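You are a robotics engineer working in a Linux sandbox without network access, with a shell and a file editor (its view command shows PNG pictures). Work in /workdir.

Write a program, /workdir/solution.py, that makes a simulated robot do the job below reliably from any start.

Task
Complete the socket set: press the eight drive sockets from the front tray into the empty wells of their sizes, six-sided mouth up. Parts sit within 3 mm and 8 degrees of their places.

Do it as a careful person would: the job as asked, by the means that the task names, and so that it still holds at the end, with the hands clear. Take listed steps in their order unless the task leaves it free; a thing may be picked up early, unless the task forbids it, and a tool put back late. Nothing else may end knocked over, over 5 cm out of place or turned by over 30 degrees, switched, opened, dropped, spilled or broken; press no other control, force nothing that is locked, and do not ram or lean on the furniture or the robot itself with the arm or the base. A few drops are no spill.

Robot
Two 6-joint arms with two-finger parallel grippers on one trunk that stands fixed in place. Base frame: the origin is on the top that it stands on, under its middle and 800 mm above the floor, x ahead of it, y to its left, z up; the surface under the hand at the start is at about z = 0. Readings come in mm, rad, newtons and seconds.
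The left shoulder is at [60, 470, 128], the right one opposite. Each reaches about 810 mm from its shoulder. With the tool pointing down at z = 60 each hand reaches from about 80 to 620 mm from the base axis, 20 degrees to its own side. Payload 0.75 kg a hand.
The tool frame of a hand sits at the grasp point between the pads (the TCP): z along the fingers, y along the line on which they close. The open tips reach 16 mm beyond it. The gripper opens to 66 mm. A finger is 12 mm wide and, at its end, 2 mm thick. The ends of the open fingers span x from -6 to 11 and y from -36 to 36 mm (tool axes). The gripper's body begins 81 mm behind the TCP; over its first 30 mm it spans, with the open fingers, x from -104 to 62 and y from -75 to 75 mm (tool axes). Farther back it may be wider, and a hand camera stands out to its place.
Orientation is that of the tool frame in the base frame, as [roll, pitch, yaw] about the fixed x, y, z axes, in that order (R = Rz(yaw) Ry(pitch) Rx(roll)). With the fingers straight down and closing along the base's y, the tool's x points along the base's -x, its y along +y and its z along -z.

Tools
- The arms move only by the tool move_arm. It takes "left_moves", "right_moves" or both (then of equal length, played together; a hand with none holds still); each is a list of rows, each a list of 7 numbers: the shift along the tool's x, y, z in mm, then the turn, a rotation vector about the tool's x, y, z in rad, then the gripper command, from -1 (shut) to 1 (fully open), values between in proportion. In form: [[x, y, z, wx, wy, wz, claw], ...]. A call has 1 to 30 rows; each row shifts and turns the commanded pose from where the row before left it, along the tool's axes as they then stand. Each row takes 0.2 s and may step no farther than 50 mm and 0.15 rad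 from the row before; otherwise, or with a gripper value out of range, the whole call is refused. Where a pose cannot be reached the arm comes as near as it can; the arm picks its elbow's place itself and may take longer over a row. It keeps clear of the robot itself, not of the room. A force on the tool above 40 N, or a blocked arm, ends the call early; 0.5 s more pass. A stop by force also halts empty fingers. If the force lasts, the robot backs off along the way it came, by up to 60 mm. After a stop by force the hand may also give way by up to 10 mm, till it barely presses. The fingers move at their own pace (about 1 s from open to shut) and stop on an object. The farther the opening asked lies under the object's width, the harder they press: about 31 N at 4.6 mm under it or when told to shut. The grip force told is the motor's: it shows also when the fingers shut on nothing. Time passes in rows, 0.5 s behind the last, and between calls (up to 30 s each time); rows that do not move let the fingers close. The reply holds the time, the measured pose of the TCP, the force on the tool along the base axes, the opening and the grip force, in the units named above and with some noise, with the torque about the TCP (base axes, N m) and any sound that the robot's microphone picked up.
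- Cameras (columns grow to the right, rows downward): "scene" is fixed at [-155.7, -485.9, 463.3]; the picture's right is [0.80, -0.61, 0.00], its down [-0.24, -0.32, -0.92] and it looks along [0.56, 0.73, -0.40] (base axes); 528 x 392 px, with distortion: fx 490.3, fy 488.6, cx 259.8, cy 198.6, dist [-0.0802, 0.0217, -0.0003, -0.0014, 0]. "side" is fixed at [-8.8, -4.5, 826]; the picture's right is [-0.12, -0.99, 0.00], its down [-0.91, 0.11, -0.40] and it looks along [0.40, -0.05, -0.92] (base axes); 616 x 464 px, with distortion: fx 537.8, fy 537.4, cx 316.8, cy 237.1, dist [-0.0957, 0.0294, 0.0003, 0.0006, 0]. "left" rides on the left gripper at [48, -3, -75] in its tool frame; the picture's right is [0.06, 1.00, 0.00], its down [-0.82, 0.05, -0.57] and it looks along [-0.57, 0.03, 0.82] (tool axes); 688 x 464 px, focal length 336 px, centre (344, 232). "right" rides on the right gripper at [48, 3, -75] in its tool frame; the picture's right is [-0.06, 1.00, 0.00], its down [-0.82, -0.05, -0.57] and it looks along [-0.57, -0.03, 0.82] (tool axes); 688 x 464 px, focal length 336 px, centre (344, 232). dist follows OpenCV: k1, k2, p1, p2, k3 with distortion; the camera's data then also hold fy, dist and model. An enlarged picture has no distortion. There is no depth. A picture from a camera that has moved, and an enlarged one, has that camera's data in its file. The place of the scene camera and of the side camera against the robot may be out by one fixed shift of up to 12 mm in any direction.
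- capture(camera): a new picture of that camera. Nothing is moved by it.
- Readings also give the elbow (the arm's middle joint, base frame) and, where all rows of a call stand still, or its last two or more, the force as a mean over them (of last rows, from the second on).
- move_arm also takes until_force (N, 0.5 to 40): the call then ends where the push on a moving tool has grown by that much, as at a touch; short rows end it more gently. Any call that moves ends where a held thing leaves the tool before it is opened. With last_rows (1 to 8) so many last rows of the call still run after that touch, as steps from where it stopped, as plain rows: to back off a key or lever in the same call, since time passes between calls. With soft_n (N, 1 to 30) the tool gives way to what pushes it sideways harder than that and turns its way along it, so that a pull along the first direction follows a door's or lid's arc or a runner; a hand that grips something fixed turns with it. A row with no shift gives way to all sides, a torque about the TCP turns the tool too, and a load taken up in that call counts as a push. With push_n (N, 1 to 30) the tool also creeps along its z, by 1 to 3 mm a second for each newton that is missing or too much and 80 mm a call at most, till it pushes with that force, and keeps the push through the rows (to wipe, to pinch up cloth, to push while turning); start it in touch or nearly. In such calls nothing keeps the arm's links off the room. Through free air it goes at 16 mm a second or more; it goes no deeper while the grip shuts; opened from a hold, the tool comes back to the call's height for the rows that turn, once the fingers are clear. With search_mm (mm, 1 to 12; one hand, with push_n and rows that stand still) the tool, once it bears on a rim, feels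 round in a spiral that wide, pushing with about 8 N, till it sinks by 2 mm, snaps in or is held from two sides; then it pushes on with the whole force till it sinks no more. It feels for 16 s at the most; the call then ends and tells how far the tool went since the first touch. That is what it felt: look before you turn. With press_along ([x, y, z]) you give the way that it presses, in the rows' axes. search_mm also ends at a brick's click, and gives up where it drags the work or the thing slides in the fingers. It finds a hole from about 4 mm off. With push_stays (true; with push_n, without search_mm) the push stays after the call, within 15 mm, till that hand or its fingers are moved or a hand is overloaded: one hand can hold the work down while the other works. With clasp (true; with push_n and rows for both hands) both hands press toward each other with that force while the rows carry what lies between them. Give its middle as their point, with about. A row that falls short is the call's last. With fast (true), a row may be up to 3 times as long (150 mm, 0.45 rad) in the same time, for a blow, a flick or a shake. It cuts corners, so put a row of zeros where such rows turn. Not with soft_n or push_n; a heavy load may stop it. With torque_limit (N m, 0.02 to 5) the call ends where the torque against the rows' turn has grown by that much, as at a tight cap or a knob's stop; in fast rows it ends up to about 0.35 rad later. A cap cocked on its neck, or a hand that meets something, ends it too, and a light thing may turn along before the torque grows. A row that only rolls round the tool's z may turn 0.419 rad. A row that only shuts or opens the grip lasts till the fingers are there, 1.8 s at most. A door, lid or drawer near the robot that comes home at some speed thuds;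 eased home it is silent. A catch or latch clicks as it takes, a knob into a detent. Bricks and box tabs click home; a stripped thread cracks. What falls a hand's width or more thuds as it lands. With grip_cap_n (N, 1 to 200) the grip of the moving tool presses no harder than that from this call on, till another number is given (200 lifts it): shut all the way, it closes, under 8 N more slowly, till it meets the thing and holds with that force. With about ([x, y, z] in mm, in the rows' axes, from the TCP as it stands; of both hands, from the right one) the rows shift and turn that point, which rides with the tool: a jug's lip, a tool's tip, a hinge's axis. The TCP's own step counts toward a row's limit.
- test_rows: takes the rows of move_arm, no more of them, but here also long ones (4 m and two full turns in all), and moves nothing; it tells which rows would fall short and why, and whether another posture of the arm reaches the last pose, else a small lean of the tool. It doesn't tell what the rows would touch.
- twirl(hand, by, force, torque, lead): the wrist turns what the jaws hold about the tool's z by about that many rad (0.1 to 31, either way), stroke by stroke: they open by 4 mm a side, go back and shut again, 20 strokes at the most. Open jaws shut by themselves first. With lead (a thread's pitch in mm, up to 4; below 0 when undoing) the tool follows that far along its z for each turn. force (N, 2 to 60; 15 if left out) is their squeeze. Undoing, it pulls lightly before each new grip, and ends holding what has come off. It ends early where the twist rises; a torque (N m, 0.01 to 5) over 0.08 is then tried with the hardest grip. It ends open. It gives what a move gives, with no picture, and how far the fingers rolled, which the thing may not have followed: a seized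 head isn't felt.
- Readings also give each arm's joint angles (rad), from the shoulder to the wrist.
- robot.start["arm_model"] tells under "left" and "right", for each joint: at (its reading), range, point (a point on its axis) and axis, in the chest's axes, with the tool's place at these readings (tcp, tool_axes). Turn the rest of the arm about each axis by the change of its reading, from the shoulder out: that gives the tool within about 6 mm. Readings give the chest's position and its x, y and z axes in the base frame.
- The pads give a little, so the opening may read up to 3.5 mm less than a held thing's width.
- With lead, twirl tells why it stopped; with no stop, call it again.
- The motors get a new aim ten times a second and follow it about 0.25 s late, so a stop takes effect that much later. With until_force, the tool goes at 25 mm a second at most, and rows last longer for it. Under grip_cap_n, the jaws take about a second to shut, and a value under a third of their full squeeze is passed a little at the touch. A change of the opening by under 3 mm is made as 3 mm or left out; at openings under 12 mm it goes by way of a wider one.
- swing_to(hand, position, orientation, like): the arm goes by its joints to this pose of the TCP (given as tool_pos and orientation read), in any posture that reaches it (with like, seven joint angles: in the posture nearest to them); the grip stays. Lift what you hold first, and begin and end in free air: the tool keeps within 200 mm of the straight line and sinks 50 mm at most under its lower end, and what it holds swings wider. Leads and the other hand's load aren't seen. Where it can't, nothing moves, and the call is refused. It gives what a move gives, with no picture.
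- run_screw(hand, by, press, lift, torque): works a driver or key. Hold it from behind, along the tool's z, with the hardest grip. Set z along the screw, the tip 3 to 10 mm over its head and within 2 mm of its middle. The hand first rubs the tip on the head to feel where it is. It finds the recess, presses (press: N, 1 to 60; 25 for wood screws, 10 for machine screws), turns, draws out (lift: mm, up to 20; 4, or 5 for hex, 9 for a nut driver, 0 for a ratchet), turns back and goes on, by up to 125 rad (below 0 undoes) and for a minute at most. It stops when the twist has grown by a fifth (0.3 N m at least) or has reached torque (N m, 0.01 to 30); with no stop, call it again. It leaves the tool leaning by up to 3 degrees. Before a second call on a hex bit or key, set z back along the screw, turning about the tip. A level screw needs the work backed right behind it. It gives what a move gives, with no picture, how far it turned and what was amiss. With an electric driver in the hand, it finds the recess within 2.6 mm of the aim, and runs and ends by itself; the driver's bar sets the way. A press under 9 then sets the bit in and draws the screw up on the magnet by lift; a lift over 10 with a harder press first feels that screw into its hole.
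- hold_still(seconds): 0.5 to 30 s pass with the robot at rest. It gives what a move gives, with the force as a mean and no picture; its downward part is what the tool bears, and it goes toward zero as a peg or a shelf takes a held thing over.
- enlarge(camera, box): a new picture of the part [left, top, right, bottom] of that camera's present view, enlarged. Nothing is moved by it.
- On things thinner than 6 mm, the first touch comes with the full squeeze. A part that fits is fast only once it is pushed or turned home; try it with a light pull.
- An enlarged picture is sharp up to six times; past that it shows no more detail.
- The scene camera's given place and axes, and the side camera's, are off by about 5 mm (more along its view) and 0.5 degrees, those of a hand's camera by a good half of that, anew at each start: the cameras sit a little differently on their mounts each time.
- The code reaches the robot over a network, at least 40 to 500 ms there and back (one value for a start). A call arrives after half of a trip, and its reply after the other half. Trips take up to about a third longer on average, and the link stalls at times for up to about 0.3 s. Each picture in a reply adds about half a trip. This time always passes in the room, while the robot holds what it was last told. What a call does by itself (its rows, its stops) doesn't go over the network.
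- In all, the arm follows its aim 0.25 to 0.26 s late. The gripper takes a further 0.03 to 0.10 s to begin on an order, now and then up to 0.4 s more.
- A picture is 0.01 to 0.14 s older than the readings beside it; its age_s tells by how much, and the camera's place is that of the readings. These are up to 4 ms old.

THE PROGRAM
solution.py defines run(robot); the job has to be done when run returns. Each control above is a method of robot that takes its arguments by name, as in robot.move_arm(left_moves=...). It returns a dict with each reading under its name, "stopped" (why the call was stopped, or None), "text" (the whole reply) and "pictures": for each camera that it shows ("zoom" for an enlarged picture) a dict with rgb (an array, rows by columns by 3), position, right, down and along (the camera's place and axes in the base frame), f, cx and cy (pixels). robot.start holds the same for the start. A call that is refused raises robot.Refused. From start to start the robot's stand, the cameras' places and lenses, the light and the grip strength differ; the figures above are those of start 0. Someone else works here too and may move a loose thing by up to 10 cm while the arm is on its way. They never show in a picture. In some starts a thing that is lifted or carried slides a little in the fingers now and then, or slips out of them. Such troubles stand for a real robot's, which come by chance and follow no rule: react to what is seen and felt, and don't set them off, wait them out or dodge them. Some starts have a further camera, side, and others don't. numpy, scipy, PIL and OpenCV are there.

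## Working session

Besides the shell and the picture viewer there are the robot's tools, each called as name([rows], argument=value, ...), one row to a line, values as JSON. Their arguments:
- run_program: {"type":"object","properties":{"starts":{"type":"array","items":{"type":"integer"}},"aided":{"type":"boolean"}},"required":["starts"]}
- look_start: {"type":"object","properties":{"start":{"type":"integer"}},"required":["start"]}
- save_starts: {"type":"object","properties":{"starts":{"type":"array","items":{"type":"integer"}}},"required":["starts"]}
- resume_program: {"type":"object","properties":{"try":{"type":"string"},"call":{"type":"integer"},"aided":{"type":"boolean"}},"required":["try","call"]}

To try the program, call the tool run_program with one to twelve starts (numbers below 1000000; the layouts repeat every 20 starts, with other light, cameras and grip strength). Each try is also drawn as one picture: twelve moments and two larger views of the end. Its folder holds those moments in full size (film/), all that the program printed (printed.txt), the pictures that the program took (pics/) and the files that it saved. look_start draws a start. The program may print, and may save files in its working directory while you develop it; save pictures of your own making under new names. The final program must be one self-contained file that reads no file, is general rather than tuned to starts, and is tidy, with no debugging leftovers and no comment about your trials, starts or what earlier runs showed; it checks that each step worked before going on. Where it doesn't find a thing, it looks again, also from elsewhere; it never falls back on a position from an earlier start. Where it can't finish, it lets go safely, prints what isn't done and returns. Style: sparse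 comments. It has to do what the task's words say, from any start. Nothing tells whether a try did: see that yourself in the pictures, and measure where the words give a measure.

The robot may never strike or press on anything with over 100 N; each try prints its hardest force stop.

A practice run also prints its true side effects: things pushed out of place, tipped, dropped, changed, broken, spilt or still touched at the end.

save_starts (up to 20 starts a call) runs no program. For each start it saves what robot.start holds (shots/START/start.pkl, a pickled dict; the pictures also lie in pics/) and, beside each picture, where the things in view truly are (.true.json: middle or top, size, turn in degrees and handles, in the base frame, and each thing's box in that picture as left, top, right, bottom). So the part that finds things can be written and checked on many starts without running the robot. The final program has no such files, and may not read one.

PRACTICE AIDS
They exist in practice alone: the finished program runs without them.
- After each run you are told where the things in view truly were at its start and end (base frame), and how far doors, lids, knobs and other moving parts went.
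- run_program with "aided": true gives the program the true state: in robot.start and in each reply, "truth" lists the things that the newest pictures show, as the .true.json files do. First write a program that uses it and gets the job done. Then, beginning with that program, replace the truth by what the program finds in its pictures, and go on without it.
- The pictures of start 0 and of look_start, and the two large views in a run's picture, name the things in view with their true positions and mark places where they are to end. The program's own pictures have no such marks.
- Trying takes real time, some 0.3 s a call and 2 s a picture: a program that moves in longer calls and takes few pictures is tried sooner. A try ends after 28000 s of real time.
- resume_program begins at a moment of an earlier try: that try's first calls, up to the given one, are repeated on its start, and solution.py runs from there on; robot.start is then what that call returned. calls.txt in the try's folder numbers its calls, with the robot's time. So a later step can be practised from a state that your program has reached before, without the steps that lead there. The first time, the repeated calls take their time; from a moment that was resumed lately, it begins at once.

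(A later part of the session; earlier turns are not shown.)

```bash
cd /workdir && cat src/e_case.py src/f_hold.py
```

```text
# ---------------------------------------------------------------- the case

def best_line(points, direction):
    """The line near that direction through most of the points: (point, direction, members)."""
    best = np.zeros(len(points), bool)
    for i, p in enumerate(points):
        for q in points[:i]:
            if norm(q - p) > 60 and abs(unit(q - p) @ direction) > 0.9:
                d = unit(q - p)
                near = np.abs((points - p) @ [-d[1], d[0]]) < 3.5
                if near.sum() > best.sum():
                    best = near
    if best.sum() < 5:
        return None
    middle = points[best].mean(0)
    d = np.linalg.svd(points[best] - middle)[2][0]
    return middle, d * np.sign(d @ direction), best


class Case:
    """The seated sockets stand in three rows round the tray: left, back and right."""

    def __init__(self, marks):
        marks = [m for m in marks if len(m.seen) >= 2 and abs(m.p[2] - TOP) < 3]
        P = np.array([m.p[:2] for m in marks]).reshape(-1, 2)
        one = best_line(P, np.array([1.0, 0.0]))
        other = one and best_line(P[np.abs(P[:, 1] - one[0][1]) > 150], one[1])
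        if not other:
            raise Trouble('the side rows of the case were not found')
        self.ahead = unit(one[1] + other[1])
        self.left = np.array([-self.ahead[1], self.ahead[0]])
        self.sides = sorted([one[0] @ self.left, other[0] @ self.left])
        local = self.local(P)
        between = (local[:, 1] > self.sides[0] + 20) & (local[:, 1] < self.sides[1] - 20)
        rows = P[between & (local[:, 0] > np.median(local[~between, 0]) + 60)]
        back = best_line(rows, self.left)
        if not back:
            raise Trouble('the back row of the case was not found')
        self.back = back[0] @ self.ahead
        self.seated = sorted((m for m in marks if abs(self.inset(m.p)) < 9), key=lambda m: self.bearing(m.p))

    def local(self, p):
        return np.asarray(p)[..., :2] @ np.column_stack([self.ahead, self.left])

    def place(self, x, y, z):
        return at_level(x * self.ahead + y * self.left, z)

    def tray(self, x=0.0, y=0.0, height=0.0):
        """A place given from the middle of the tray's floor."""
        return self.place(self.back - 190 + x, np.mean(self.sides) + y, FLOOR + height)

    def room(self, P):
        """How far points lie inside the tray's sloping walls."""
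        return (TRAY - np.abs(self.local(P - self.tray()))).min(-1) + 0.12 * (P[..., 2] - FLOOR)

    def inset(self, p):
        """How far a point lies inside the three rows."""
        x, y = self.local(p)
        return min(self.back - x, y - self.sides[0], self.sides[1] - y)

    def outward(self, p):
        """The way across the row that is nearest to a point, out of the case."""
        x, y = self.local(p)
        nearest = np.argmin([self.back - x, y - self.sides[0], self.sides[1] - y])
        return at_level((self.ahead, -self.left, self.left)[nearest], 0)

    def bearing(self, p):
        x, y = self.local(p)
        return np.arctan2(y - np.mean(self.sides), x - self.back + 200)

    def gaps(self):
        """Places in the rows that are wide enough for a well: (middle, width, the two neighbours)."""
        found = []
        for a, b in zip(self.seated, self.seated[1:]):
            d = b.p - a.p
            width = norm(d) - a.outer - b.outer
            if 13 < width < 45:
                found.append((at_level(a.p + unit(d) * (a.outer + width / 2), DECK), width, (a, b)))
        return found


SPOKES = np.array([[np.cos(a), np.sin(a), 0] for a in np.arange(72) * np.pi / 36])


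def lifted(view, P, z):
    """Where the lines of sight to the points pass the level z."""
    return (P + (view.C - P) * ((z - P[..., 2:]) / (view.C[2] - P[..., 2:])))[..., :2]


def find_circle(views, guess, span, radii, sign, visible, scale=4.0):
    """The best level circle near guess that is brighter outside (sign 1) or inside (-1): score, middle, radius."""
    half = span + radii.max() + 2
    lo, steps = guess[:2] - half, np.arange(-span, span + 0.1, 0.5)
    middles = grid(steps, steps) + guess[:2]
    ij = np.rint((middles[:, None, None] + radii[:, None, None] * SPOKES[:, :2] - lo) * scale).astype(int)
    i, j = ij[..., 0], ij[..., 1]
    score, count = 0, 20
    for view in views:
        flat = cv2.GaussianBlur(np.log(view.flatten(guess[2], lo, lo + 2 * half, scale) + 8), (0, 0), 1.6)
        gx, gy = (g[i, j] for g in np.gradient(flat, 1 / scale))
        ok = visible(view, np.dstack([*(lo[:, None, None] + np.indices(flat.shape) / scale), np.full(flat.shape, guess[2])]))[i, j]
        edge = sign * (gx * SPOKES[:, 0] + gy * SPOKES[:, 1]) - np.abs(gx * SPOKES[:, 1] - gy * SPOKES[:, 0])
        score, count = score + (ok * np.tanh(np.maximum(edge, 0) / 0.3)).sum(-1), count + ok.sum(-1)
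    score = score / count
    i, k = np.unravel_index(score.argmax(), score.shape)
    return score.max(), at_level(middles[i], guess[2]), radii[k]


def refine_circle(views, c, r, sign, visible, spread):
    """Middle and radius to a fraction of a pixel; the level may change by about spread."""
    off, level, pull = np.arange(-1.5, 1.5, 0.05), c[2], (0.3 / spread) ** 2
    for window in (1.0, 0.7, 0.5):
        A, b = [], []
        for view in views:
            profile = view.sample(c + SPOKES[:, None] * (r + off)[:, None])
            i, height = peaks(sign * gaussian_filter1d(profile, 5, axis=1, order=1) / 0.05, np.abs(off) < window)
            d = c + r * SPOKES - view.C
            ok = (height > 2) & visible(view, view.C + d)
            A.append(np.column_stack([SPOKES[:, :2], -(d * SPOKES).sum(1) / d[:, 2], np.ones(len(d))])[ok])
            b.append((off[0] + 0.05 * i)[ok])
        A, b, x = np.vstack(A), np.concatenate(b), np.zeros(4)
        for _ in range(8):
            w = 1 / (1 + ((b - A @ x) / 0.25) ** 2) ** 2
            x = np.linalg.solve(A.T @ (A * w[:, None]) + np.diag([0.01, 0.01, pull, 0.01]),
                                A.T @ (w * b) + [0, 0, pull * (level - c[2]), 0])
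        c, r = c + x[:3], r + x[3]
    return c, r


class Well:
    """An empty well, measured by the edges of its mouth and floor and kept relative to its two neighbours."""

    def __init__(self, views, gap, seated):
        middle, width, self.neighbours = gap
        posts = [m for m in seated if norm(m.p - middle) < 60]

        def in_sight(view, P):
            return np.all([np.linalg.norm(lifted(view, P, z) - m.p[:2], axis=-1) > m.outer + 1.3
                           for m in posts for z in (DECK + 1, DECK + 6, TOP)], axis=0)

        def through_mouth(view, P):
            return in_sight(view, P) & (np.linalg.norm(lifted(view, P, DECK) - mouth[:2], axis=-1) < wide - 1)

        self.mouth_score, mouth, wide = find_circle(views, middle, 5, np.arange(-4, 2, 0.4) + width / 2, 1, in_sight)
        mouth, wide = refine_circle(views, mouth, wide, 1, in_sight, 0.01)
        self.floor_score, floor, radius = max(
            (find_circle(views, at_level(mouth, z), 1.5, np.arange(wide - 4.8, wide - 1.5, 0.3), -1, through_mouth)
             for z in np.arange(-30, -23, 1.5) + TOP), key=lambda found: found[0])
        floor, self.radius = refine_circle(views, floor, radius, -1, through_mouth, 2.0)
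        self.depth = TOP - floor[2] + 0.8
        self.offset = floor - np.mean([m.p for m in self.neighbours], axis=0)
        self.takes, self.filled, self.tries = None, False, 0
        self.score = min(self.mouth_score + 0.1, self.floor_score) * (norm((floor - mouth)[:2]) < 2)

    def at(self, z):
        return at_level(np.mean([m.p for m in self.neighbours], axis=0) + self.offset, z)


# ---------------------------------------------------------------- loose sockets

class Socket:
    """A socket that is to be fitted: top is the middle of its rim, and normal points out of its mouth."""

    def __init__(self, size, top, normal=UP, mark=None):
        self.size, self.top, self.normal, self.mark = np.array(size), top, normal, mark
        self.radius, self.length = size
        self.bore, self.well = self.radius - 1.2, None

    @property
    def middle(self):
        return self.top - self.length / 2 * self.normal

    def __str__(self):
        return 'the socket of %.0f x %.0f mm' % (2 * self.radius, self.length)


def lying_curves(view, centres, axis, radius, stations):
    """The two sides of lying cylinders as that camera sees them, and the near halves of rings round them."""
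    side = unit(np.cross(view.C - centres, axis))[:, None]
    line = np.linspace(-0.9, 0.9, 8)[:, None] * max(stations) * axis
    a = np.linspace(0.35, np.pi - 0.35, 8)[:, None]
    arc = radius * (np.cos(a) * side + np.sin(a) * np.cross(axis, side))
    return centres[:, None, None] + np.stack([line + radius * side, line - radius * side] + [arc + t * axis for t in stations], 1)


def lying_scores(views, centres, angles, radius, stations, blur):
    """How clearly the pictures show each of those curves, for each angle and centre."""
    total, count = np.zeros((len(angles), len(centres), 2 + len(stations))), np.zeros((len(centres), 1))
    for view in views:
        px = view.f / (view.C[2] - FLOOR)
        slopes, shown = image_slopes(view, blur * px), view.shows(centres, 10 * px)
        count[shown] += 1
        for k, angle in enumerate(angles):
            uv = view.project(lying_curves(view, centres[shown], level_way(angle), radius, stations))
            total[k, shown] += edge_strength(slopes, uv, np.gradient(uv, axis=2)).mean(2)
    return total / np.maximum(count, 1.5)


def find_lying(views, places, size):
    """The likeliest socket of that size that lies at one of the places on the tray's floor, and its score."""
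    radius, half = size[0] * 1.02, size[1] / 2

    def outline(centres, angles, blur):
        scores = (lying_scores(views, centres, angles, radius, (-half, half), blur) + 0.05).prod(2) ** 0.25 - 0.05
        return scores.max(0), angles[scores.argmax(0)]

    places, found = places + radius * UP, []
    rough, angles = outline(places, np.arange(16) * np.pi / 16, 1.0)
    for _ in range(5):
        i = rough.argmax()
        near = places[i] + grid(np.arange(-2, 2.1, 0.5), np.arange(-2, 2.1, 0.5), [0.0])
        fine, turns = outline(near, angles[i] + np.arange(-4, 5) * 0.035, 0.5)
        found.append((fine.max(), near[fine.argmax()], turns[fine.argmax()]))
        rough[np.linalg.norm(places - places[i], axis=1) < 5] = 0
    score, middle, angle = max(found, key=lambda f: f[0])
    grooves = half - np.arange(2.0, 4.1, 0.25)          # a groove runs round the foot
    rings = lying_scores(views, middle[None], [angle], radius, np.r_[-grooves, grooves], 0.25)[0, 0, 2:].reshape(2, -1).max(1)
    normal = level_way(angle) * (1 if rings[0] > rings[1] else -1)
    TRACE('lying', size.round(1), middle.round(1), normal, 'score %.2f' % score, 'rings', rings, [(round(f[0], 2), f[1][:2].round()) for f in found if norm(f[1] - middle) > 15][:1])
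    return score, Socket(size, middle + half * normal, normal)


class Hold:
    """Where a socket sits in the frame of the fingers: the middle of its rim, and its axis towards the foot."""

    def __init__(self, arm, socket, top, axis):
        self.arm, self.socket, self.top, self.axis = arm, socket, top, axis

    @property
    def foot(self):
        return self.top + self.socket.length * self.axis

    def tilt(self):
        return np.arccos(-(self.arm.pose()[1] @ self.axis)[2])

    def picture(self, zoom=None):
        arm, zoom = self.arm, zoom or (4.0 if self.socket.radius < 11 else 3.0)
        return arm.picture(arm.place_of(self.top), zoom).posed(*arm.mount())

    def calibrate(self):
        """Measures the hold while the socket still stands where it was."""
        socket, view, (p, R) = self.socket, self.picture(), self.arm.pose()
        normal = R.T @ socket.normal
        guess = (R.T @ (socket.top - p)) * [1, 0, 1]
        a, b = plane_axes(normal)
        centres = guess + grid(np.arange(-4, 4.1, 0.4), np.arange(-2, 2.1, 0.4)) @ [a, b]
        best = centres[rim_scores(view, socket.radius, centres, normal, 0.5).argmax()]
        rim = trace_rim(view, best, socket.radius, normal, 0.9, n=96)
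        TRACE('   calibrate', guess, best, rim and (rim.centre, rim.outer, socket.radius, rim.cover, rim.oval))
        if not rim or abs(rim.outer - socket.radius) > 0.7 or rim.oval > 0.05:
            return False
        self.top, self.axis, socket.radius = rim.centre, unit(-normal * [1, 0, 1]), rim.outer
        slopes = image_slopes(view, view.f / 600)
        socket.bore = max(rim.outer - np.arange(0.7, 2.0, 0.05), key=lambda r: circle_scores(view, slopes, r, self.top, normal))
        return True

    def locate(self, span, depth):
        """Finds the rim near where it is expected, whether or not the fingers hold the socket yet."""
        view, socket = self.picture(2.5), self.socket
        sight, slopes = unit(self.top - view.C), image_slopes(view, view.f / 400)
        across = np.arange(-span, span + 0.01, 0.4)
        tops = self.top + grid(across, across, np.arange(-depth, depth + 0.01, 1.5)) @ [*plane_axes(sight), sight]
        scores = sum(circle_scores(view, slopes, r, tops, self.axis) for r in (socket.radius, socket.bore)) / 2
        TRACE('   locate', tops[scores.argmax()] - self.top, 'score %.2f' % scores.max(), 'call', len(self.arm.robot.log))
        if scores.max() > 0.3:
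            self.top = tops[scores.argmax()]
        return scores.max() > 0.3

    def measure(self):
        """The socket may have slid along its axis, or have swung about the middle of the grip."""
        view, found, socket = self.picture(), [], self.socket
        slopes = image_slopes(view, view.f / 600)
        depth = (TIP - self.top[2]) / self.axis[2] / 2
        for swing in np.arange(-30, 31) * 0.02:
            axis = turn([0, swing, 0]) @ self.axis
            tops = self.top + depth * self.axis + np.arange(-depth - 9, depth + 2, 0.15)[:, None] * axis
            scores = sum(circle_scores(view, slopes, r, tops, axis) for r in (socket.radius, socket.bore)) / 2
            found.append((scores.max() * (0.93 if swing else 1), tops[scores.argmax()], axis))
        score, top, axis = max(found, key=lambda f: f[0])
        TRACE('   held', top, np.degrees(axis[0]).round(1), 'score %.2f unswung %.2f' % (score, found[30][0]), self.arm.width)
        if score > 0.4:
            self.top, self.axis = top, axis
        return score > 0.4

    def upright(self, yaw):
        """The attitude with that yaw in which the socket is vertical."""
        return attitude(yaw) @ turn_onto(self.axis, UP)
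```

```bash
cd /workdir && cat src/g_job.py
```

```text
# ---------------------------------------------------------------- the job

COUNT = 8
CLEAR = 90.0        # level at which the TCP passes over everything, also with a socket in the fingers
SLANT = 0.82        # lean of the hand at a lying socket: a little over half of the quarter turn that stands it up
TILT = 0.09         # a socket that leans a little slips off the edge of a well's mouth into it


class Job:
    def __init__(self, robot):
        self.robot = robot
        self.arms = [Arm(robot, 'left'), Arm(robot, 'right')]
        self.map = Map(self.arms)
        self.case, self.hold = None, None
        self.wells, self.sockets = [], []
        self.missing, self.surveys, self.looks = COUNT, 0, 0
        self.mapped, self.sized, self.stale = False, False, False

    def rise(self, arm):
        p, R = arm.pose()
        return at_level(p, max(p[2], CLEAR)), R

    def open_up(self, arm):
        """The fingers open wide only above the sockets."""
        if arm.pose()[0][2] < CLEAR - 10:
            arm.travel(self.rise(arm))
        arm.grip = 1.0

    def park(self, arm):
        arm.travel(self.rise(arm), (np.array([290.0, 340.0 * arm.sign, 220.0]), attitude()))
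        arm.parked = True

    def engage(self, arm):
        """Only one arm is over the case at a time."""
        for other in self.arms:
            if other is not arm and not other.parked:
                self.park(other)
        arm.parked = False

    # ------------------------------------------------------------ looking

    def survey(self):
        """Maps the case and the sockets in it, from other places each time."""
        self.map, shift = Map(self.arms), np.array([-15, -10, 10]) * (0, 1, -1)[self.surveys % 3]
        self.surveys += 1
        spots = [(260, 50, 170), (240, 110, 150), (230, 210, 150), (320, 210, 150), (410, 210, 150), (480, 170, 140),
                 (420, 70, 130), (330, 50, 140)]
        for arm in self.arms:
            self.engage(arm)
            self.open_up(arm)
            views = []
            for k, (x, y, z) in enumerate(spots):
                arm.travel((np.array([x, y * arm.sign, z]) + shift, attitude()))
                views.append(arm.picture())
                self.map.explore(views[-1], doubt=(14, 8, 6)[k] if k < 3 else 4)
            arm.true_lens = camera_on_fingers(views, arm.lens, arm.lens_axes)
            TRACE('lens', arm.true_lens, arm.lens)
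        self.map.complete(self.map.views)
        if sum(len({view.arm for view, _ in mark.seen}) == 2 for mark in self.map.marks) < 4:
            raise Trouble('the pictures of the two hands do not fit together')
        self.case = Case(self.map.marks)
        for mark in self.case.seated:
            mark.level, mark.spread = TOP, 0.05
        self.map.adjust(4)
        TRACE('case', len(self.case.seated), self.case.ahead, self.case.sides, self.case.back)

    def look_into(self, arm, gap):
        """Measures the well in a gap, from further sides while the pictures leave doubt."""
        views = []
        for swing, ahead in ((0.7, 15), (-0.7, 15), (-0.25, 25), (0.25, 5)):
            arm.travel(arm.stance(gap[0], np.array([ahead, 0, 70.0]), swing))
            views.append(arm.picture(gap[0], 2.0))
            self.map.track(views[-1])
            if len(views) > 1:
                well = Well(views, gap, self.case.seated)
                TRACE('well', well.at(0).round(2), 'scores %.2f %.2f' % (well.mouth_score, well.floor_score), 'd %.1f depth %.1f gap %.1f' % (2 * well.radius, well.depth, gap[1]))
                if well.score > 0.47 or max(well.mouth_score, well.floor_score) < 0.33:
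                    break
        return well

    def find_wells(self):
        gaps, wells = self.case.gaps(), []
        for arm in self.arms[::-1]:
            self.engage(arm)
            mine = [g for g in gaps if min(self.arms, key=lambda a: norm(g[0] - a.chain.points[1])) is arm]
            wells += [self.look_into(arm, gap) for gap in sorted(mine, key=lambda g: -abs(self.case.bearing(g[0])))]
        self.wells = sorted((w for w in wells if w.score > 0.33), key=lambda w: -w.score)[:self.missing]
        if len(self.wells) < self.missing:
            raise Trouble('only %d empty wells were found' % len(self.wells))
        graded = np.polyfit([w.radius for w in self.wells], [w.depth for w in self.wells], int(self.missing > 2))
        for well in self.wells:
            well.takes = np.array([well.radius + 0.5, np.polyval(graded, well.radius)])
        self.mapped, self.sized = True, False
        self.assign()
        self.stale = not self.sized

    def overhead(self, arms, stops):
        """Pictures from straight above the tray, tied to the map."""
        back = (12, 0, 24)[self.looks % 3]
        self.looks += 1
        for arm in sorted(arms, key=lambda a: a.parked):
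            self.engage(arm)
            self.open_up(arm)
            for y in stops:
                for ease in range(0, 100, 5):
                    R = attitude(0, -0.25, -0.006 * ease * arm.sign)
                    p = self.case.tray(-back, (y + ease) * arm.sign, 225) - R @ arm.lens
                    if arm.reaches(p, R):
                        break
                arm.travel((p, R))
                TRACE('   overhead', arm.side, y, ease, arm.q)
                view = arm.picture()
                self.map.track(view)
                yield view

    def scan_tray(self):
        """Finds anew the sockets that stand loose."""
        for mark in self.map.marks:
            mark.present &= self.case.inset(mark.p) < 12
        views = []
        for view in self.overhead(self.arms, (150, 85, 20)):
            self.map.explore(view, doubt=2, within=lambda p: self.case.room(p) > 0)
            views.append(view)
        if sum(mark.shows_in(view) for mark in self.case.seated for view in views) < 6:
            self.mapped = False
            raise Trouble('the case is not where it was')
        self.map.complete(views)
        self.assign()
        self.stale = False

    def assign(self):
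        """A socket goes by its width and its length: its rim ends level with the others."""
        case, wells = self.case, [w for w in self.wells if not w.filled]
        self.sockets = [Socket((m.outer - 0.2, m.p[2] - FLOOR), m.p, mark=m) for m in self.map.marks
                        if m.present and len(m.seen) >= 2 and case.room(m.p) > 3 and 22 < m.p[2] - FLOOR < 33]
        cost = np.array([[(w.takes - s.size) ** 2 @ [4, 1.5] for w in wells] for s in self.sockets])
        cost = cost.reshape(len(self.sockets), len(wells))
        for i, j in zip(*linear_sum_assignment(np.minimum(cost, 30))):
            if cost[i, j] < (3 if self.sized else 15):
                self.sockets[i].well = wells[j]
            TRACE('socket', self.sockets[i].top, '%.1f %.1f' % (2 * self.sockets[i].radius, self.sockets[i].length), len(self.sockets[i].mark.seen), wells[j].at(0), 'cost %.1f' % cost[i, j])
        placed = [s for s in self.sockets if s.well]
        if not self.sized and len(placed) == len(wells):
            self.sized = True
            for socket in placed:
                socket.well.takes = socket.size

    def search(self, arms, sizes, middle=False):
        """Looks for a lying socket of one of the sizes: all over the tray, or more closely in its middle."""
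        stops, span, zoom = ((-10, 25, 60), 36, 3.3) if middle else ((150, 85, 20), TRAY[1], 2.0)
        views = [view.arm.picture(self.case.tray() if middle else at_level(view.C, FLOOR), zoom).posed(view.C, view.R)
                 for view in self.overhead(arms, stops)]
        places = np.array([self.case.tray(x, y) for x, y in grid(np.arange(-TRAY[0], TRAY[0], 2), np.arange(-span, span, 2))])
        KEEP(views, 'views%d' % len(self.robot.log))
        score, socket = max((find_lying(views, places[self.case.room(places) > size[0] - 3], size) for size in sizes),
                            key=lambda found: found[0])
        if score < 0.3:
            raise Trouble('no lying socket was found in the tray')
        return socket

    # ------------------------------------------------------------ handling

    def clearance(self, P, socket):
        """How far the points stay from the tray's walls and from the other sockets that stand in it."""
        others = [s for s in self.sockets if s is not socket and s.mark.present]
        return min([self.case.room(P).min()] + [np.hypot(np.linalg.norm((P - s.top)[:, :2], axis=1) - s.radius,
                                                         np.maximum(P[:, 2] - s.top[2], 0)).min() for s in others])

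    def plan(self, *places):
        """The arm that reaches all the places with the least lean, and that lean."""
        for lean in np.arange(0, 1.0, 0.03):
            for arm in sorted(self.arms, key=lambda a: norm(places[-1] - a.chain.points[1])):
                attitudes = [attitude(arm.heading(p), lean) for p in places]
                if all(arm.chain.stretch(p - R @ [2, 0, 5], R) < STRETCH for p, R in zip(places, attitudes)):
                    return arm, lean
        return None, np.inf

    def pick(self, arm, socket, lean):
        self.engage(arm)
        mark, depth = socket.mark, 0.38 * socket.length
        axis = attitude(0, lean).T @ -UP
        top = np.array([3.0, 0, TIP - depth / 2]) - axis * depth / 2
        liked, options = (0, 0.8, -0.8, 1.6)[socket.well.tries % 4], []
        for swing, gap in grid(np.arange(-4, 5) * 0.4, (14.0, 8.0)):
            R = attitude(arm.heading(socket.top) + swing, lean)
            room = self.clearance(socket.top + (finger_points(2 * socket.radius + gap) - top) @ R.T, socket)
            if swing == 0 or arm.reaches(socket.top - R @ top, R):
                options.append((min(room, 6) - 1.5 * abs(swing - liked) + 0.4 * gap, R, gap))
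        _, R, gap = max(options, key=lambda option: option[0])
        TRACE('   grasp', np.degrees(angle_of(-R[:, 0]) - arm.heading(socket.top)).round(), gap, _)
        arm.grip = 2 * (2 * socket.radius + gap) / OPEN - 1
        arm.travel(self.rise(arm), arm.above(top, socket.top, R, 36))
        if mark not in self.map.track(arm.picture()):
            raise Trouble('%s is not where it was' % socket)
        socket.top = mark.p
        arm.slide(top, socket.top + 17 * UP, 9)
        if not (arm.slide(top, socket.top + 6 * UP, 5.5, feel=4) and arm.slide(top, socket.top, 3, feel=4)):
            raise Trouble('the fingers did not get down beside %s' % socket)
        arm.fingers(0)
        mark.present = False
        hold = Hold(arm, socket, top, axis)
        if abs(arm.width - 2 * socket.radius) > 3.5 or not (hold.calibrate() or hold.measure()):
            arm.fingers(2 * socket.radius + gap)
            raise Trouble('%s was not grasped well' % socket)
        self.hold = hold

    def let_go(self):
        arm = self.hold.arm
        arm.fingers(max(2 * self.hold.socket.radius, arm.width) + 6)
        arm.play([], rest=2)
        self.hold = None

    def carry(self, goal, R):
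        arm = self.hold.arm
        arm.travel(self.rise(arm), arm.above(self.hold.foot, goal, R, 64 - goal[2]))

    def approach(self):
        """Brings the held socket over its well and takes its bearings there. Tells whether it can go on."""
        hold = self.hold
        arm, well = hold.arm, hold.socket.well
        out, heading = self.case.outward(well.at(0)), arm.heading(well.at(0))
        along = either_way(angle_of(out) + np.pi / 2, heading)
        for _ in range(3):
            axis = hold.axis
            attitudes = [turn(TILT * np.cross(out, UP)) @ hold.upright(yaw) for yaw in (along, heading)] + [hold.upright(heading)]
            R = next((R for R in attitudes if arm.reaches(well.at(DECK) - R @ hold.foot, R)), None)
            if R is None:
                return False
            self.carry(well.at(DECK), R)
            arm.slide(hold.foot, well.at(48), 5)
            if not hold.measure() or hold.top[2] > TIP - 3:
                return False
            if norm(axis - hold.axis) < 0.06:
                break
        self.map.track(arm.picture())
        TRACE('   shown', 'fix', arm.fix[:3], TRUTH(well.at(0)), arm.place_of((hold.top + hold.foot) / 2))
        return True

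    def sink(self, aim):
        """Feels the socket's foot into the well, as far as the fingers can follow. Returns its height over the mouth."""
        arm, foot, well = self.hold.arm, self.hold.foot, self.hold.socket.well
        if arm.place_of(foot)[2] > TOP + 4:
            arm.slide(foot, well.at(TOP + 3) + aim, 4)
        arm.slide(foot, well.at(DECK + 6) + aim, 3.5, feel=3)
        for k in range(3):
            arm.slide(foot, well.at(DECK - 5.5) + aim, 1.5, feel=2 + 0.5 * k, steer=0.4)
            height = arm.place_of(foot)[2] - DECK
            TRACE('    at', (arm.place_of(foot) - well.at(0)).round(1), arm.force[2], arm.rub)
            if k == 2 or not -4 < height < 2.5:
                return height
            arm.stir(foot, 1.5 + 0.5 * k, 0.8 + 0.2 * k)

    def insert(self):
        """Tells whether the held socket went into its well. One that stops high stands on the case's outer ledge."""
        hold = self.hold
        arm, well = hold.arm, hold.socket.well
        out = self.case.outward(well.at(0))
        aim, axis = 0.3 * out, None
        for attempt in range(7):
            if (attempt % 3 == 0 or norm(axis - hold.axis) > 0.06) and not self.approach():
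                return False
            axis = hold.axis
            height = self.sink(aim)
            seen = hold.measure()
            foot = arm.place_of(hold.foot) - well.at(DECK)
            TRACE('  TRY', attempt, 'foot', foot.round(1), 'tip z %.1f' % arm.place_of(np.array([3, 0, TIP]))[2], 'tilt %.1f' % np.degrees(hold.tilt()), TRUTH(well.at(0)), 'call', len(self.robot.log))
            if seen and foot[2] < -3.3 and norm(foot[:2]) < 3.5 + 1.5 * (foot[2] < -4.5) and hold.tilt() < 0.22:
                return True
            aim = aim - 0.9 * out if height > 2.5 and aim @ out > -1 else 1.1 * turn([0, 0, 2.4 * (attempt + 1)]) @ out
            arm.slide(hold.foot, at_level(arm.place_of(hold.foot), max(height, 0) + DECK + 8), 5, steer=0.3)
        return False

    def seat(self, arm, well):
        """Presses the socket in a well home with both fingertips on its rim, and checks it."""
        radius, lean = well.takes[0], np.arccos(-arm.pose()[1][2, 2])
        tips = np.array([4 + 5 * min(lean / 0.15, 1), 0, TIP])
        arm.slide(tips, at_level(arm.place_of(tips), TOP + 20), 24, steer=0)
        for force in (8, 20, 32):
            arm.fingers(2 * radius - 5)
            arm.slide(tips, well.at(TOP + 4), 6, feel=5)
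            arm.slide(tips, well.at(TOP - 5), 3, feel=force, steer=0.3)
            level = arm.place_of(tips)[2]
            arm.slide(tips, at_level(arm.place_of(tips), TOP + 22), 26, steer=0)
            view = arm.picture(well.at(TOP), 2.0)
            self.map.track(view)
            rim = trace_rim(view, well.at(TOP), radius + 0.1, reach=2.2)
            TRACE('  SEAT level %.1f' % level, rim and (rim.centre - well.at(TOP), 'mid %.2f %.2f oval %.3f cover %.2f' % (rim.mid, radius, rim.oval, rim.cover)), TRUTH(well.at(0)))
            if rim and level < TOP + 1.5 and norm(rim.centre - well.at(TOP)) < 2 and abs(rim.outer - radius) < 0.7:
                well.filled, self.missing = True, self.missing - 1
                return
        raise Trouble('a socket did not go home in its well')

    def free_spot(self):
        """A place on the tray's floor that is far from the loose sockets and near the middle."""
        case = self.case
        spots = [case.tray(5, y) for y in np.arange(-140, 141, 5.0)]
        others = [s for s in self.sockets if s.mark.present]
        return max(spots, key=lambda p: min([norm((p - s.top)[:2]) - s.radius for s in others] + [35]) - 0.02 * norm(p - spots[28]))

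    def put_down(self):
        """Stands the held socket in the tray."""
        hold, spot = self.hold, self.free_spot()
        arm = hold.arm
        self.carry(spot, hold.upright(arm.heading(spot)))
        hold.measure()
        arm.slide(hold.foot, spot + 12 * UP, 9)
        arm.slide(hold.foot, spot - 6 * UP, 2, feel=2.5)
        self.let_go()
        arm.fingers(arm.width + 8)
        arm.slide(hold.top, arm.place_of(hold.top) + 30 * UP, 30, steer=0)

    def fit(self, socket):
        arm, lean = self.plan(socket.top, socket.well.at(52))
        direct = lean < 0.45
        if not direct:
            arm, lean = self.plan(socket.top, self.free_spot() + 30 * UP)
        TRACE('PICK', socket, arm.side, 'lean %.0f' % np.degrees(lean), socket.top, 'call', len(self.robot.log))
        try:
            self.pick(arm, socket, lean)
        finally:
            socket.well.tries += 1
        if not (direct and self.insert()):
            raise Trouble('%s goes back for a new grasp' % socket)
        self.let_go()
        socket.well.takes = socket.size
        self.seat(arm, socket.well)

    # ------------------------------------------------------------ sockets that have slipped

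    def lay_down(self, arm, R):
        """Lowers what the fingers hold onto the middle of the tray, and lets go of it gently."""
        tips, spot = np.array([4.0, 0, TIP]), self.case.tray()
        arm.travel(self.rise(arm), (at_level(spot, CLEAR), attitude(arm.heading(spot))), arm.above(tips, spot, R, 45))
        arm.slide(tips, spot + 12 * UP, 9, feel=6)
        arm.slide(tips, spot, 2, feel=2.5)
        for _ in range(2):
            arm.fingers(arm.width + 5)
            arm.play([], rest=4)
        arm.slide(tips, arm.place_of(tips) + 40 * UP, 20, steer=0)

    def centre(self, socket):
        """Takes a lying socket by its sides or its ends and lays it lengthwise in the middle of the tray."""
        arm = min(self.arms, key=lambda a: norm(socket.top - a.chain.points[1]))
        heading, tips, options = arm.heading(socket.top), np.array([4.0, 0, TIP]), []
        for by_ends, pitch, shift, gap in grid((0, 1), (0, -0.25, 0.25), (0, -1, 1), (14, 8)):
            width, extent = (socket.length, 0.5 * socket.radius) if by_ends else (2 * socket.radius, 0.25 * socket.length)
            yaw = either_way(angle_of(socket.normal) + by_ends * np.pi / 2, heading)
            R = attitude(yaw, pitch)
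            goal = at_level(socket.middle + (shift * extent + pitch * (socket.radius - 3)) * level_way(yaw), FLOOR + 2 + 5 * abs(pitch))
            room = self.clearance(goal + (finger_points(width + gap) - tips) @ R.T, socket)
            if arm.reaches(goal - R @ tips, R):
                options.append((min(room, 4) + 0.2 * gap - by_ends - 2 * abs(pitch) - 0.5 * abs(shift), goal, yaw, pitch, width, gap))
        if not options:
            raise Trouble('%s lies out of reach' % socket)
        _, goal, yaw, pitch, width, gap = max(options, key=lambda option: option[0])
        TRACE('CENTRE', socket, arm.side, _, goal, yaw, pitch, width, gap, 'call', len(self.robot.log))
        self.engage(arm)
        arm.grip = 2 * (width + gap) / OPEN - 1
        arm.travel(self.rise(arm), arm.above(tips, goal, attitude(yaw, pitch), 50))
        self.map.track(arm.picture())
        arm.slide(tips, goal + 32 * UP, 9)
        arm.slide(tips, goal, 3, feel=5)
        if arm.place_of(tips)[2] > socket.top[2] - 1:
            raise Trouble('the fingers did not get down beside %s' % socket)
        arm.fingers(0)
        TRACE('   gripped', arm.width, arm.place_of(tips) - goal)
        if not arm.holds():
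            raise Trouble('%s was not grasped' % socket)
        yaw += angle_of(self.case.left) - angle_of(socket.normal)
        self.lay_down(arm, attitude(either_way(yaw, arm.heading(self.case.tray())), 0))
        return arm

    def stand_up(self, socket):
        """Takes a socket that lies lengthwise from the side of its mouth, rolls the hand over and stands it down."""
        arm = self.arms[int(self.case.local(socket.normal)[1] < 0)]
        yaw, pad = angle_of(-socket.normal), np.array([4.0, 0, 10])
        R = attitude(yaw, SLANT)
        self.engage(arm)
        arm.grip = min(2 * (2 * socket.radius + 22) / OPEN - 1, 1)
        post = socket.top + 15 * socket.normal + 15 * UP
        TRACE('STAND', socket, arm.side, socket.top, socket.normal, 'call', len(self.robot.log))
        arm.travel(self.rise(arm), (at_level(post, CLEAR + 20), attitude(yaw)), (at_level(post, CLEAR) - R @ pad, R))
        arm.settle(pad, post, R)
        p, now = arm.pose()
        hold = Hold(arm, socket, now.T @ (socket.top - p), now.T @ -socket.normal)
        if not hold.locate(8, 3):
            raise Trouble('the mouth of %s was not seen' % socket)
        top = arm.place_of(hold.top)
        arm.settle(pad, top - 0.3 * socket.length * socket.normal + max(9.5 - socket.radius, 0) * UP, R)
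        arm.fingers(0)
        TRACE('   gripped', arm.width, 'call', len(self.robot.log))
        if not arm.holds():
            raise Trouble('%s was not grasped' % socket)
        p, now = arm.pose()
        hold.top, hold.axis = (now.T @ (top - p)) * [1, 0, 1], unit((now.T @ -socket.normal) * [1, 0, 1])
        self.hold, spot = hold, self.case.tray(height=top[2] - socket.top[2])
        up, over = at_level(spot, CLEAR + 10), hold.upright(arm.sign * np.pi / 2)
        arm.travel((at_level(p, up[2]), R), (up, R @ turn([0, 0, -arm.sign * np.pi / 2])), (up, over))
        hold.locate(5, 6)
        arm.travel((spot + 15 * UP - over @ hold.foot, over))
        arm.settle(hold.foot, spot, over)
        TRACE('   down', TRUTH(spot), 'call', len(self.robot.log))
        self.let_go()
        arm.fingers(arm.width + 12)
        arm.travel((self.rise(arm)[0], over), (up + 20 * UP, attitude()), speed=20.0)

    def retrieve(self, wells):
        """Looks for the sockets that do not stand in the tray: in their wells first, then lying in the tray."""
        self.stale = True
        for well in wells:
            well.tries += 1
            arm = min(self.arms, key=lambda a: norm(well.at(0) - a.chain.points[1]))
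            self.engage(arm)
            self.open_up(arm)
            arm.travel(arm.stance(well.at(TOP), np.array([4.0, 0, 60])))
            view = arm.picture(well.at(TOP), 2.0)
            self.map.track(view)
            rims = (trace_rim(view, well.at(TOP + h), well.takes[0], reach=2.2) for h in (0, 4, 8, 12))
            if any(rim and rim.cover > 0.6 and rim.both > 0.3 and abs(rim.outer - well.takes[0]) < 0.7 for rim in rims):
                return self.seat(arm, well)
        socket = self.search(self.arms, [w.takes for w in wells])
        for _ in range(2):
            socket = self.search([self.centre(socket)], [socket.size], middle=True)
            if (np.abs(self.case.local(socket.middle - self.case.tray())) < 22).all() and abs(self.case.local(socket.normal)[1]) > 0.95:
                return self.stand_up(socket)

    def empty_hands(self):
        for arm in self.arms:
            if arm.holds() and self.hold and abs(self.hold.axis[0]) < 0.6:
                self.put_down()
            elif arm.holds():
                self.lay_down(arm, attitude(arm.heading(self.case.tray())))
        self.hold = None

    # ------------------------------------------------------------ the whole

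    def attempt(self, step, *details):
        """Tells whether a step went through."""
        try:
            step(*details)
            return True
        except (Trouble, self.robot.Refused, np.linalg.LinAlgError) as trouble:
            print(trouble)
            TRACE('TROUBLE', trouble, 'call', len(self.robot.log))
            self.stale = True
            KEEP(self, 'trouble%d' % len(self.robot.log))
            return False

    def next_step(self, wells):
        self.empty_hands()
        standing = [s for s in self.sockets if s.well in wells]
        if not self.mapped:
            self.survey()
            self.find_wells()
            KEEP(self, 'wells%d' % len(self.robot.log))
        elif self.stale:
            self.scan_tray()
        elif standing:
            plans = {s: self.plan(s.top, s.well.at(52)) for s in standing}
            KEEP(self, 'pick%d' % len(self.robot.log))
            self.fit(min(standing, key=lambda s: (s.well.tries, plans[s][1] > 0.45, plans[s][0].parked)))
        else:
            KEEP(self, 'retrieve%d' % len(self.robot.log))
            self.retrieve(wells)

    def work(self):
        for _ in range(10 * COUNT):
            wells = [w for w in self.wells if not w.filled and w.tries < 7]
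            if not (wells if self.mapped else self.surveys < 5):
                break
            self.attempt(self.next_step, wells)

    def finish(self):
        if not self.attempt(self.empty_hands):
            self.attempt(self.empty_hands)
        for arm in sorted(self.arms, key=lambda a: a.parked):
            self.attempt(self.park, arm)
        if self.missing:
            print('not done: %d of the %d sockets are not seated' % (self.missing, COUNT))
        else:
            print('all %d sockets are seated' % COUNT)


def run(robot):
    job = Job(robot)
    try:
        job.work()
    finally:
        job.finish()
```

```bash
cd /workdir && cat dev/drop.py dev/e6.py dev/mk.sh dev/final.sh dev/hook.py dev/full.py
```

```text
def drop(job, socket, rng, frac=None):
    """practice only: lets go of a socket part of the way to its well"""
    arm, lean = job.plan(socket.top, socket.well.at(52))
    if lean > 0.45: arm, lean = job.plan(socket.top, socket.top)
    job.pick(arm, socket, lean)
    hold = job.hold
    frac = frac or rng.uniform(0.55, 1.0)
    a, b = socket.top, socket.well.at(0) if job.plan(socket.well.at(52))[0] is arm else job.case.tray(120, arm.sign * 100)
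    spot = at_level(a + frac * (b - a) + rng.normal(0, 8, 3), 72)
    R = hold.upright(arm.heading(spot) + rng.uniform(-0.5, 0.5))
    way = unit(at_level(b - a, 0))
    arm.travel((job.rise(arm)[0] + 15 * UP, job.rise(arm)[1]), (spot - 12 * way + 10 * UP - R @ hold.foot, R))
    arm.travel((spot - 12 * way - 8 * UP - R @ hold.foot, R))
    arm.grip = 2 * (2 * socket.radius + 14) / OPEN - 1
    arm.travel((spot + 22 * way - 8 * UP - R @ hold.foot, R), speed=24)
    arm.play([], rest=4)
    job.hold = None
    arm.travel((job.rise(arm)[0] + 20 * UP, R))
def attach(job, run):
    """gives the restored views their pictures back"""
    log = pickle.load(open('/workdir/runs/%s/log.pkl' % run, 'rb'))[1]
    call = int([f for f in os.listdir('/workdir/runs/' + run) if f.startswith('wells')][0][5:-4])
    pics = [list(r['pictures'].values())[0] for n, k, r in log[:call] if r.get('pictures')]
    for v, p in zip(job.map.views[::-1], pics[::-1]):
        v.gray, v.cache = p['rgb'].astype(np.float32).mean(axis=2), {}
        v.rgb = p['rgb']
        assert norm(v.C - p['position']) < 45
def pack(v): return dict(gray=v.gray.astype(np.float16), f=v.f, c=v.c, C=v.C, R=v.R, side=v.arm.side)
def collect(robot, run, seed):
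    TRACEFILE.append(open('trace.txt', 'w'))
    robot = ROBOT[0] = Rec(robot)
    rng = np.random.default_rng(seed)
    try:
        job = restore(robot, '/workdir/runs/%s/' % run + [f for f in os.listdir('/workdir/runs/' + run) if f.startswith('wells')][0])
        attach(job, run)
        first = job.map.views[:16]
        before = [(s.size, s.top.copy(), s.well.at(0)) for s in job.sockets]
        global KEEP; KEEP = lambda *a: None
        for s in sorted(job.sockets, key=lambda s: -s.top[1]):
            job.attempt(drop, job, s, rng)
        again, T = [], {}
        def note():
            for t in robot.log[-1][2]['truth']:
                if 'drive socket' in t['name']: T[tuple(t['centre'])] = t
        for old in first:
            arm = old.arm; job.engage(arm); job.open_up(arm)
            arm.travel(arm.hand_under(old.C, old.R))
            v = arm.picture(); note(); job.map.track(v); again.append(v)
        seated = np.array([m.p for m in job.case.seated])
        S = [t for t in T.values() if t['tilt'] < 3 and abs(t['foot_top_z'][1] - 38) < 1.1]
        P = np.array([t['centre'] for t in S]); d = np.zeros(2)
        for _ in range(6):
            D = P[:, None, :2] - d - seated[None, :, :2]; i = np.linalg.norm(D, axis=2).argmin(1); d = d + np.median(D[np.arange(len(P)), i], axis=0)
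        loose = [t for t in T.values() if not (t in S and np.linalg.norm(np.array(t['centre'][:2]) - d - seated[:, :2], axis=1).min() < 5)]
        TRACE('offset', d, [(t['centre'], t['size'], t['tilt'], t['yaw']) for t in loose])
        close = []
        for t in sorted(loose, key=lambda t: t['centre'][1]):
            c = np.array(t['centre']) - np.r_[d, 0]
            arm = min(job.arms, key=lambda a: norm(c - a.chain.points[1])); job.engage(arm)
            vs = []
            try:
                for swing, ahead in ((-1.2, -15), (0, -15), (1.2, -15), (0.3, 35)):
                    arm.travel(arm.stance(c, np.array([ahead, 0, 75.0]), swing))
                    job.map.track(arm.picture())
                    v = arm.picture(c, 2.5); vs.append(v.posed(job.map.views[-1].C, job.map.views[-1].R) if job.map.views[-1].q is v.q else v)
            except Trouble as e: TRACE(e)
            close.append((t, c, [pack(v) for v in vs]))
        pickle.dump(dict(first=[pack(v) for v in first], again=[pack(v) for v in again], close=close, before=before, offset=d,
                         seated=[(m.p, m.outer) for m in job.case.seated], tray=job.case.tray(), ahead=job.case.ahead), open('drops.pkl', 'wb'))
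        keep(job, 'dropped')
    finally:
        robot.save()
def run(robot): collect(robot, '037_start25', 1)
cat src/*.py dev/hook.py "$@" > solution.py
cat src/*.py | grep -v '^ *\(TRACE\|KEEP\)(' | python -c "
import sys
sys.stdout.write(sys.stdin.read().rstrip() + '\n')" > ${1:-solution.py}


# ---- development harness
import pickle, time, traceback, os
np.set_printoptions(suppress=True, linewidth=200, precision=2)
class Rec:
    def __init__(s, robot):
        s._r, s.start, s.Refused, s.log = robot, robot.start, robot.Refused, []
    def __getattr__(s, name):
        f = getattr(s._r, name)
        def call(**kw):
            rep = f(**kw); s.log.append((name, kw, rep)); return rep
        return call
    def save(s):
        pickle.dump((s.start, s.log), open('log.pkl', 'wb'))
class _P(pickle.Pickler):
    def persistent_id(s, o):
        if isinstance(o, Rec): return 'robot'
        if isinstance(o, type) and globals().get(o.__name__) is o and o.__name__ != 'Rotation': return 'class:' + o.__name__
        if isinstance(o, np.ndarray) and o.ndim >= 2 and o.shape[0] > 300 and o.shape[1] > 300: return 'image'
def keep(job, name):
    _P(open(name + '.job', 'wb')).dump(job); TRACE('kept', name, 'at call', len(job.robot.log))
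def restore(robot, path):
    class U(pickle.Unpickler):
        def persistent_load(s, k):
            return robot if k == 'robot' else None if k == 'image' else globals()[k[6:]]
    return U(open(path, 'rb')).load()
def truth(robot, near):
    for n, k, rep in reversed(robot.log):
        if rep.get('truth'):
            ts = [t for t in rep['truth'] if 'socket' in t['name']]
            if not ts: return None
            t = min(ts, key=lambda t: norm(np.array(t['centre'])[:2] - near[:2]))
            return {k: v for k, v in t.items() if k not in ('box', 'name')}

VERBOSE = [True]
def TRACE(*a):
    if TRACEFILE: print(*a, file=TRACEFILE[0], flush=True)
    elif VERBOSE[0]: print(*a)
TRACEFILE = []

ROBOT = [None]
def TRUTH(p):
    t = truth(ROBOT[0], p) if ROBOT[0] else None
    return t and (t['centre'], t['tilt'], t['size'][0])
def KEEP(job, name):
    if isinstance(job, list): pickle.dump([(v.gray.astype(np.float16), v.f, v.c, v.C, v.R) for v in job], open(name + '.pkl', 'wb'))
    else: keep(job, name)
_run = run
def run(robot):
    TRACEFILE.append(open('trace.txt', 'w'))
    robot = ROBOT[0] = Rec(robot)
    try:
        _run(robot)
    finally:
        robot.save()
```

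resume_program(try="037_start25", call=105, aided=true)

```text
start 25: the program ran to its end; ended at 832 s after 310 calls; force stops 0; side effects: none; picture: runs/038_start25/film.png
truly, at the start (base frame, mm): three-eighths drive socket middle [261.0, 108.0, 23.0], turned -90.0 degrees; three-eighths drive socket middle [260.0, -64.0, 23.0], turned -90.0 degrees; three-eighths drive socket middle [260.0, 22.0, 23.0], turned 83.0 degrees; three-eighths drive socket middle [279.0, 151.0, 21.0], turned 83.0 degrees; three-eighths drive socket middle [260.0, -150.0, 21.0], turned 78.0 degrees; three-eighths drive socket middle [278.0, -21.0, 21.0], turned 87.0 degrees; quarter drive socket middle [279.0, 65.0, 20.0], turned 80.0 degrees; quarter drive socket middle [270.0, -116.0, 20.0], turned -9.0 degrees; small ratchet reversing lever middle [351.0, 144.0, 36.0], turned to -24.0 degrees (shut -24.0, open 24.0); small ratchet release button middle [352.0, 163.0, 36.0], slid to -0.0 (shut 0.0, open 2.0); small ratchet middle [352.0, 102.0, 30.0], turned -90.0 degrees; quarter drive socket middle [310.0, 220.0, 26.0], turned 89.0 degrees; quarter drive socket middle [329.0, 220.0, 26.0], turned -42.0 degrees; quarter drive socket middle [291.0, 220.0, 26.0], turned 88.0 degrees; quarter drive socket middle [351.0, 218.0, 26.0], turned 150.0 degrees; quarter drive socket middle [274.0, 220.0, 26.0], turned 90.0 degrees
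truly, at the end (base frame, mm): three-eighths drive socket middle [432.0, 118.0, 48.0], turned 63.0 degrees; three-eighths drive socket middle [441.0, 84.0, 47.0], turned -59.0 degrees; three-eighths drive socket middle [258.0, 20.0, 23.0], turned 76.0 degrees; three-eighths drive socket middle [379.0, 189.0, 37.0], turned 91.0 degrees; three-eighths drive socket middle [448.0, -153.0, 41.0], turned 30.0 degrees; three-eighths drive socket middle [408.0, 190.0, 41.0], turned 138.0 degrees; quarter drive socket middle [280.0, -181.0, 20.0], turned 51.0 degrees; quarter drive socket middle [253.0, 127.0, 20.0], turned 11.0 degrees; large ratchet release button middle [421.0, 166.0, 36.0], slid to -0.0 (shut 0.0, open 2.0); large ratchet reversing lever middle [419.0, 142.0, 36.0], turned to -24.0 degrees (shut -24.0, open 24.0); three-eighths drive socket middle [460.0, 151.0, 25.0], turned -99.0 degrees; three-eighths drive socket middle [462.0, 198.0, 25.0], turned -111.0 degrees; small ratchet release button middle [352.0, 163.0, 36.0], slid to -0.0 (shut 0.0, open 2.0); large ratchet middle [420.0, 81.0, 28.0], turned -90.0 degrees; three-eighths drive socket middle [460.0, 125.0, 23.0], turned -60.0 degrees; three-eighths drive socket middle [418.0, 217.0, 25.0], turned 129.0 degrees
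truly, parts that move: small ratchet reversing lever turns from -24 (shut) to 24 (open) degrees: -24 at the start, -24 to -24 on the way, -24 at the end; small ratchet release button slides from 0 (shut) to 2 (open) mm: -0 at the start, -0 to -0 on the way, -0 at the end; large ratchet release button slides from 0 (shut) to 2 (open) mm: -0 at the start, -0 to -0 on the way, -0 at the end; large ratchet reversing lever turns from -24 (shut) to 24 (open) degrees: -24 at the start, -24 to -24 on the way, -24 at the end
a move fell short: stopped in row 6 (right hand): the held thing left the tool; the commanded pose is now the measured one
```

View /workdir/runs/038_start25/film.png

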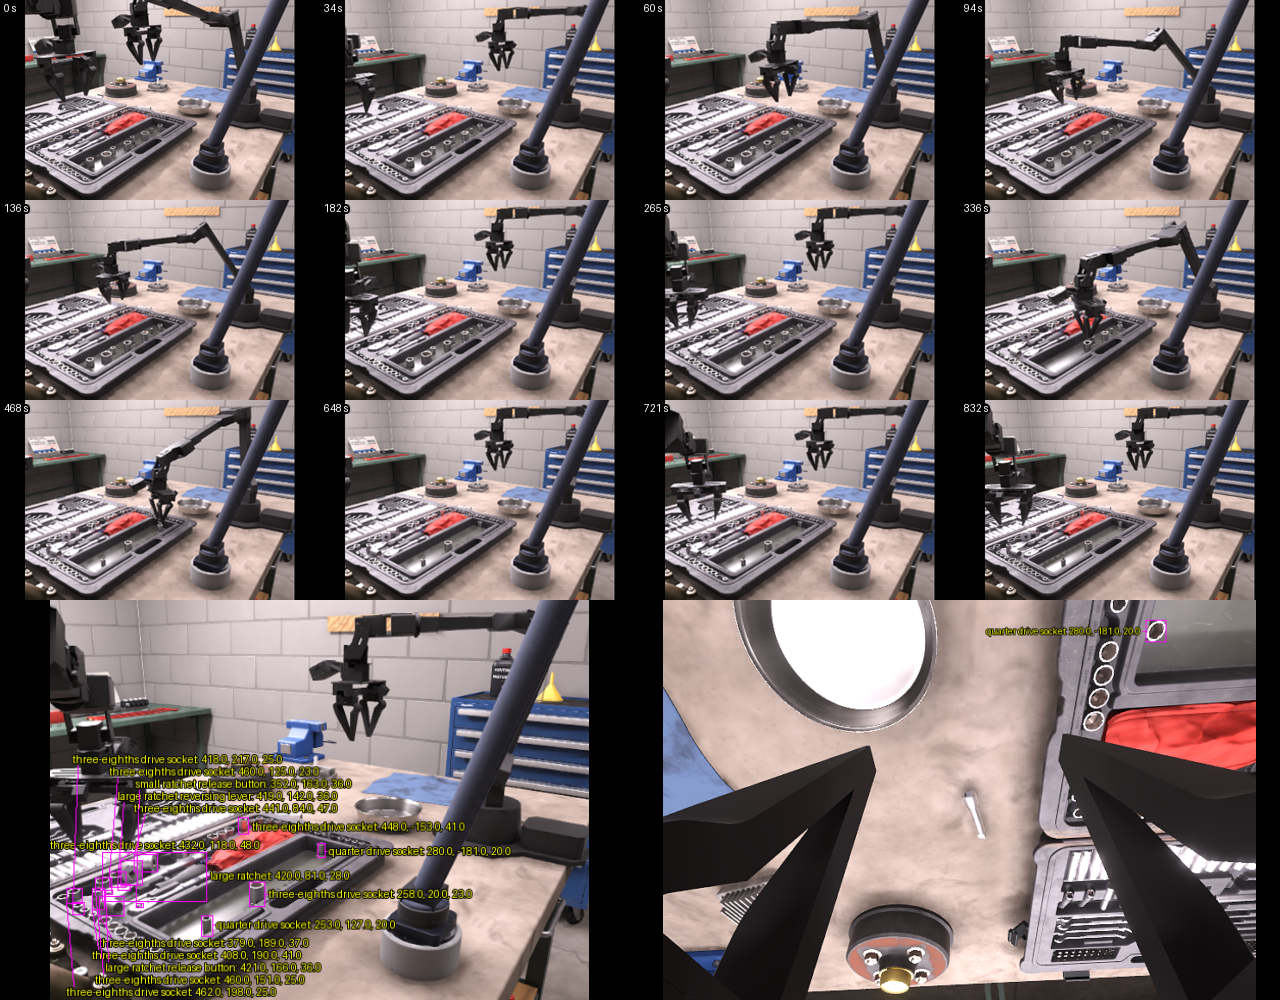

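```bash
cd /workdir && ls runs/038_start25 && grep -v '^   ' runs/038_start25/trace.txt | cut -c1-900
```

```text
calls.txt
dropped.job
drops.pkl
film
film.png
log.pkl
pics
printed.txt
solution.py
trace.txt
TROUBLE a move fell short: stopped in row 6 (right hand): the held thing left the tool; the commanded pose is now the measured one call 62
offset [7.19 3.57] [([432.0, 118.0, 48.0], [30.0, 30.0, 30.0], 97, 63.0), ([441.0, 84.0, 47.0], [27.0, 27.0, 30.0], 96, -59.0), ([258.0, 20.0, 23.0], [24.0, 24.0, 30.0], 0, 76.0), ([379.0, 189.0, 37.0], [21.0, 21.0, 27.0], 92, 91.0), ([448.0, -153.0, 41.0], [19.0, 19.0, 27.0], 0, 30.0), ([408.0, 190.0, 41.0], [17.0, 17.0, 27.0], 0, 138.0), ([280.0, -181.0, 20.0], [14.0, 14.0, 25.0], 0, 51.0), ([253.0, 127.0, 20.0], [12.0, 12.0, 25.0], 0, 11.0)]
kept dropped at call 310
```

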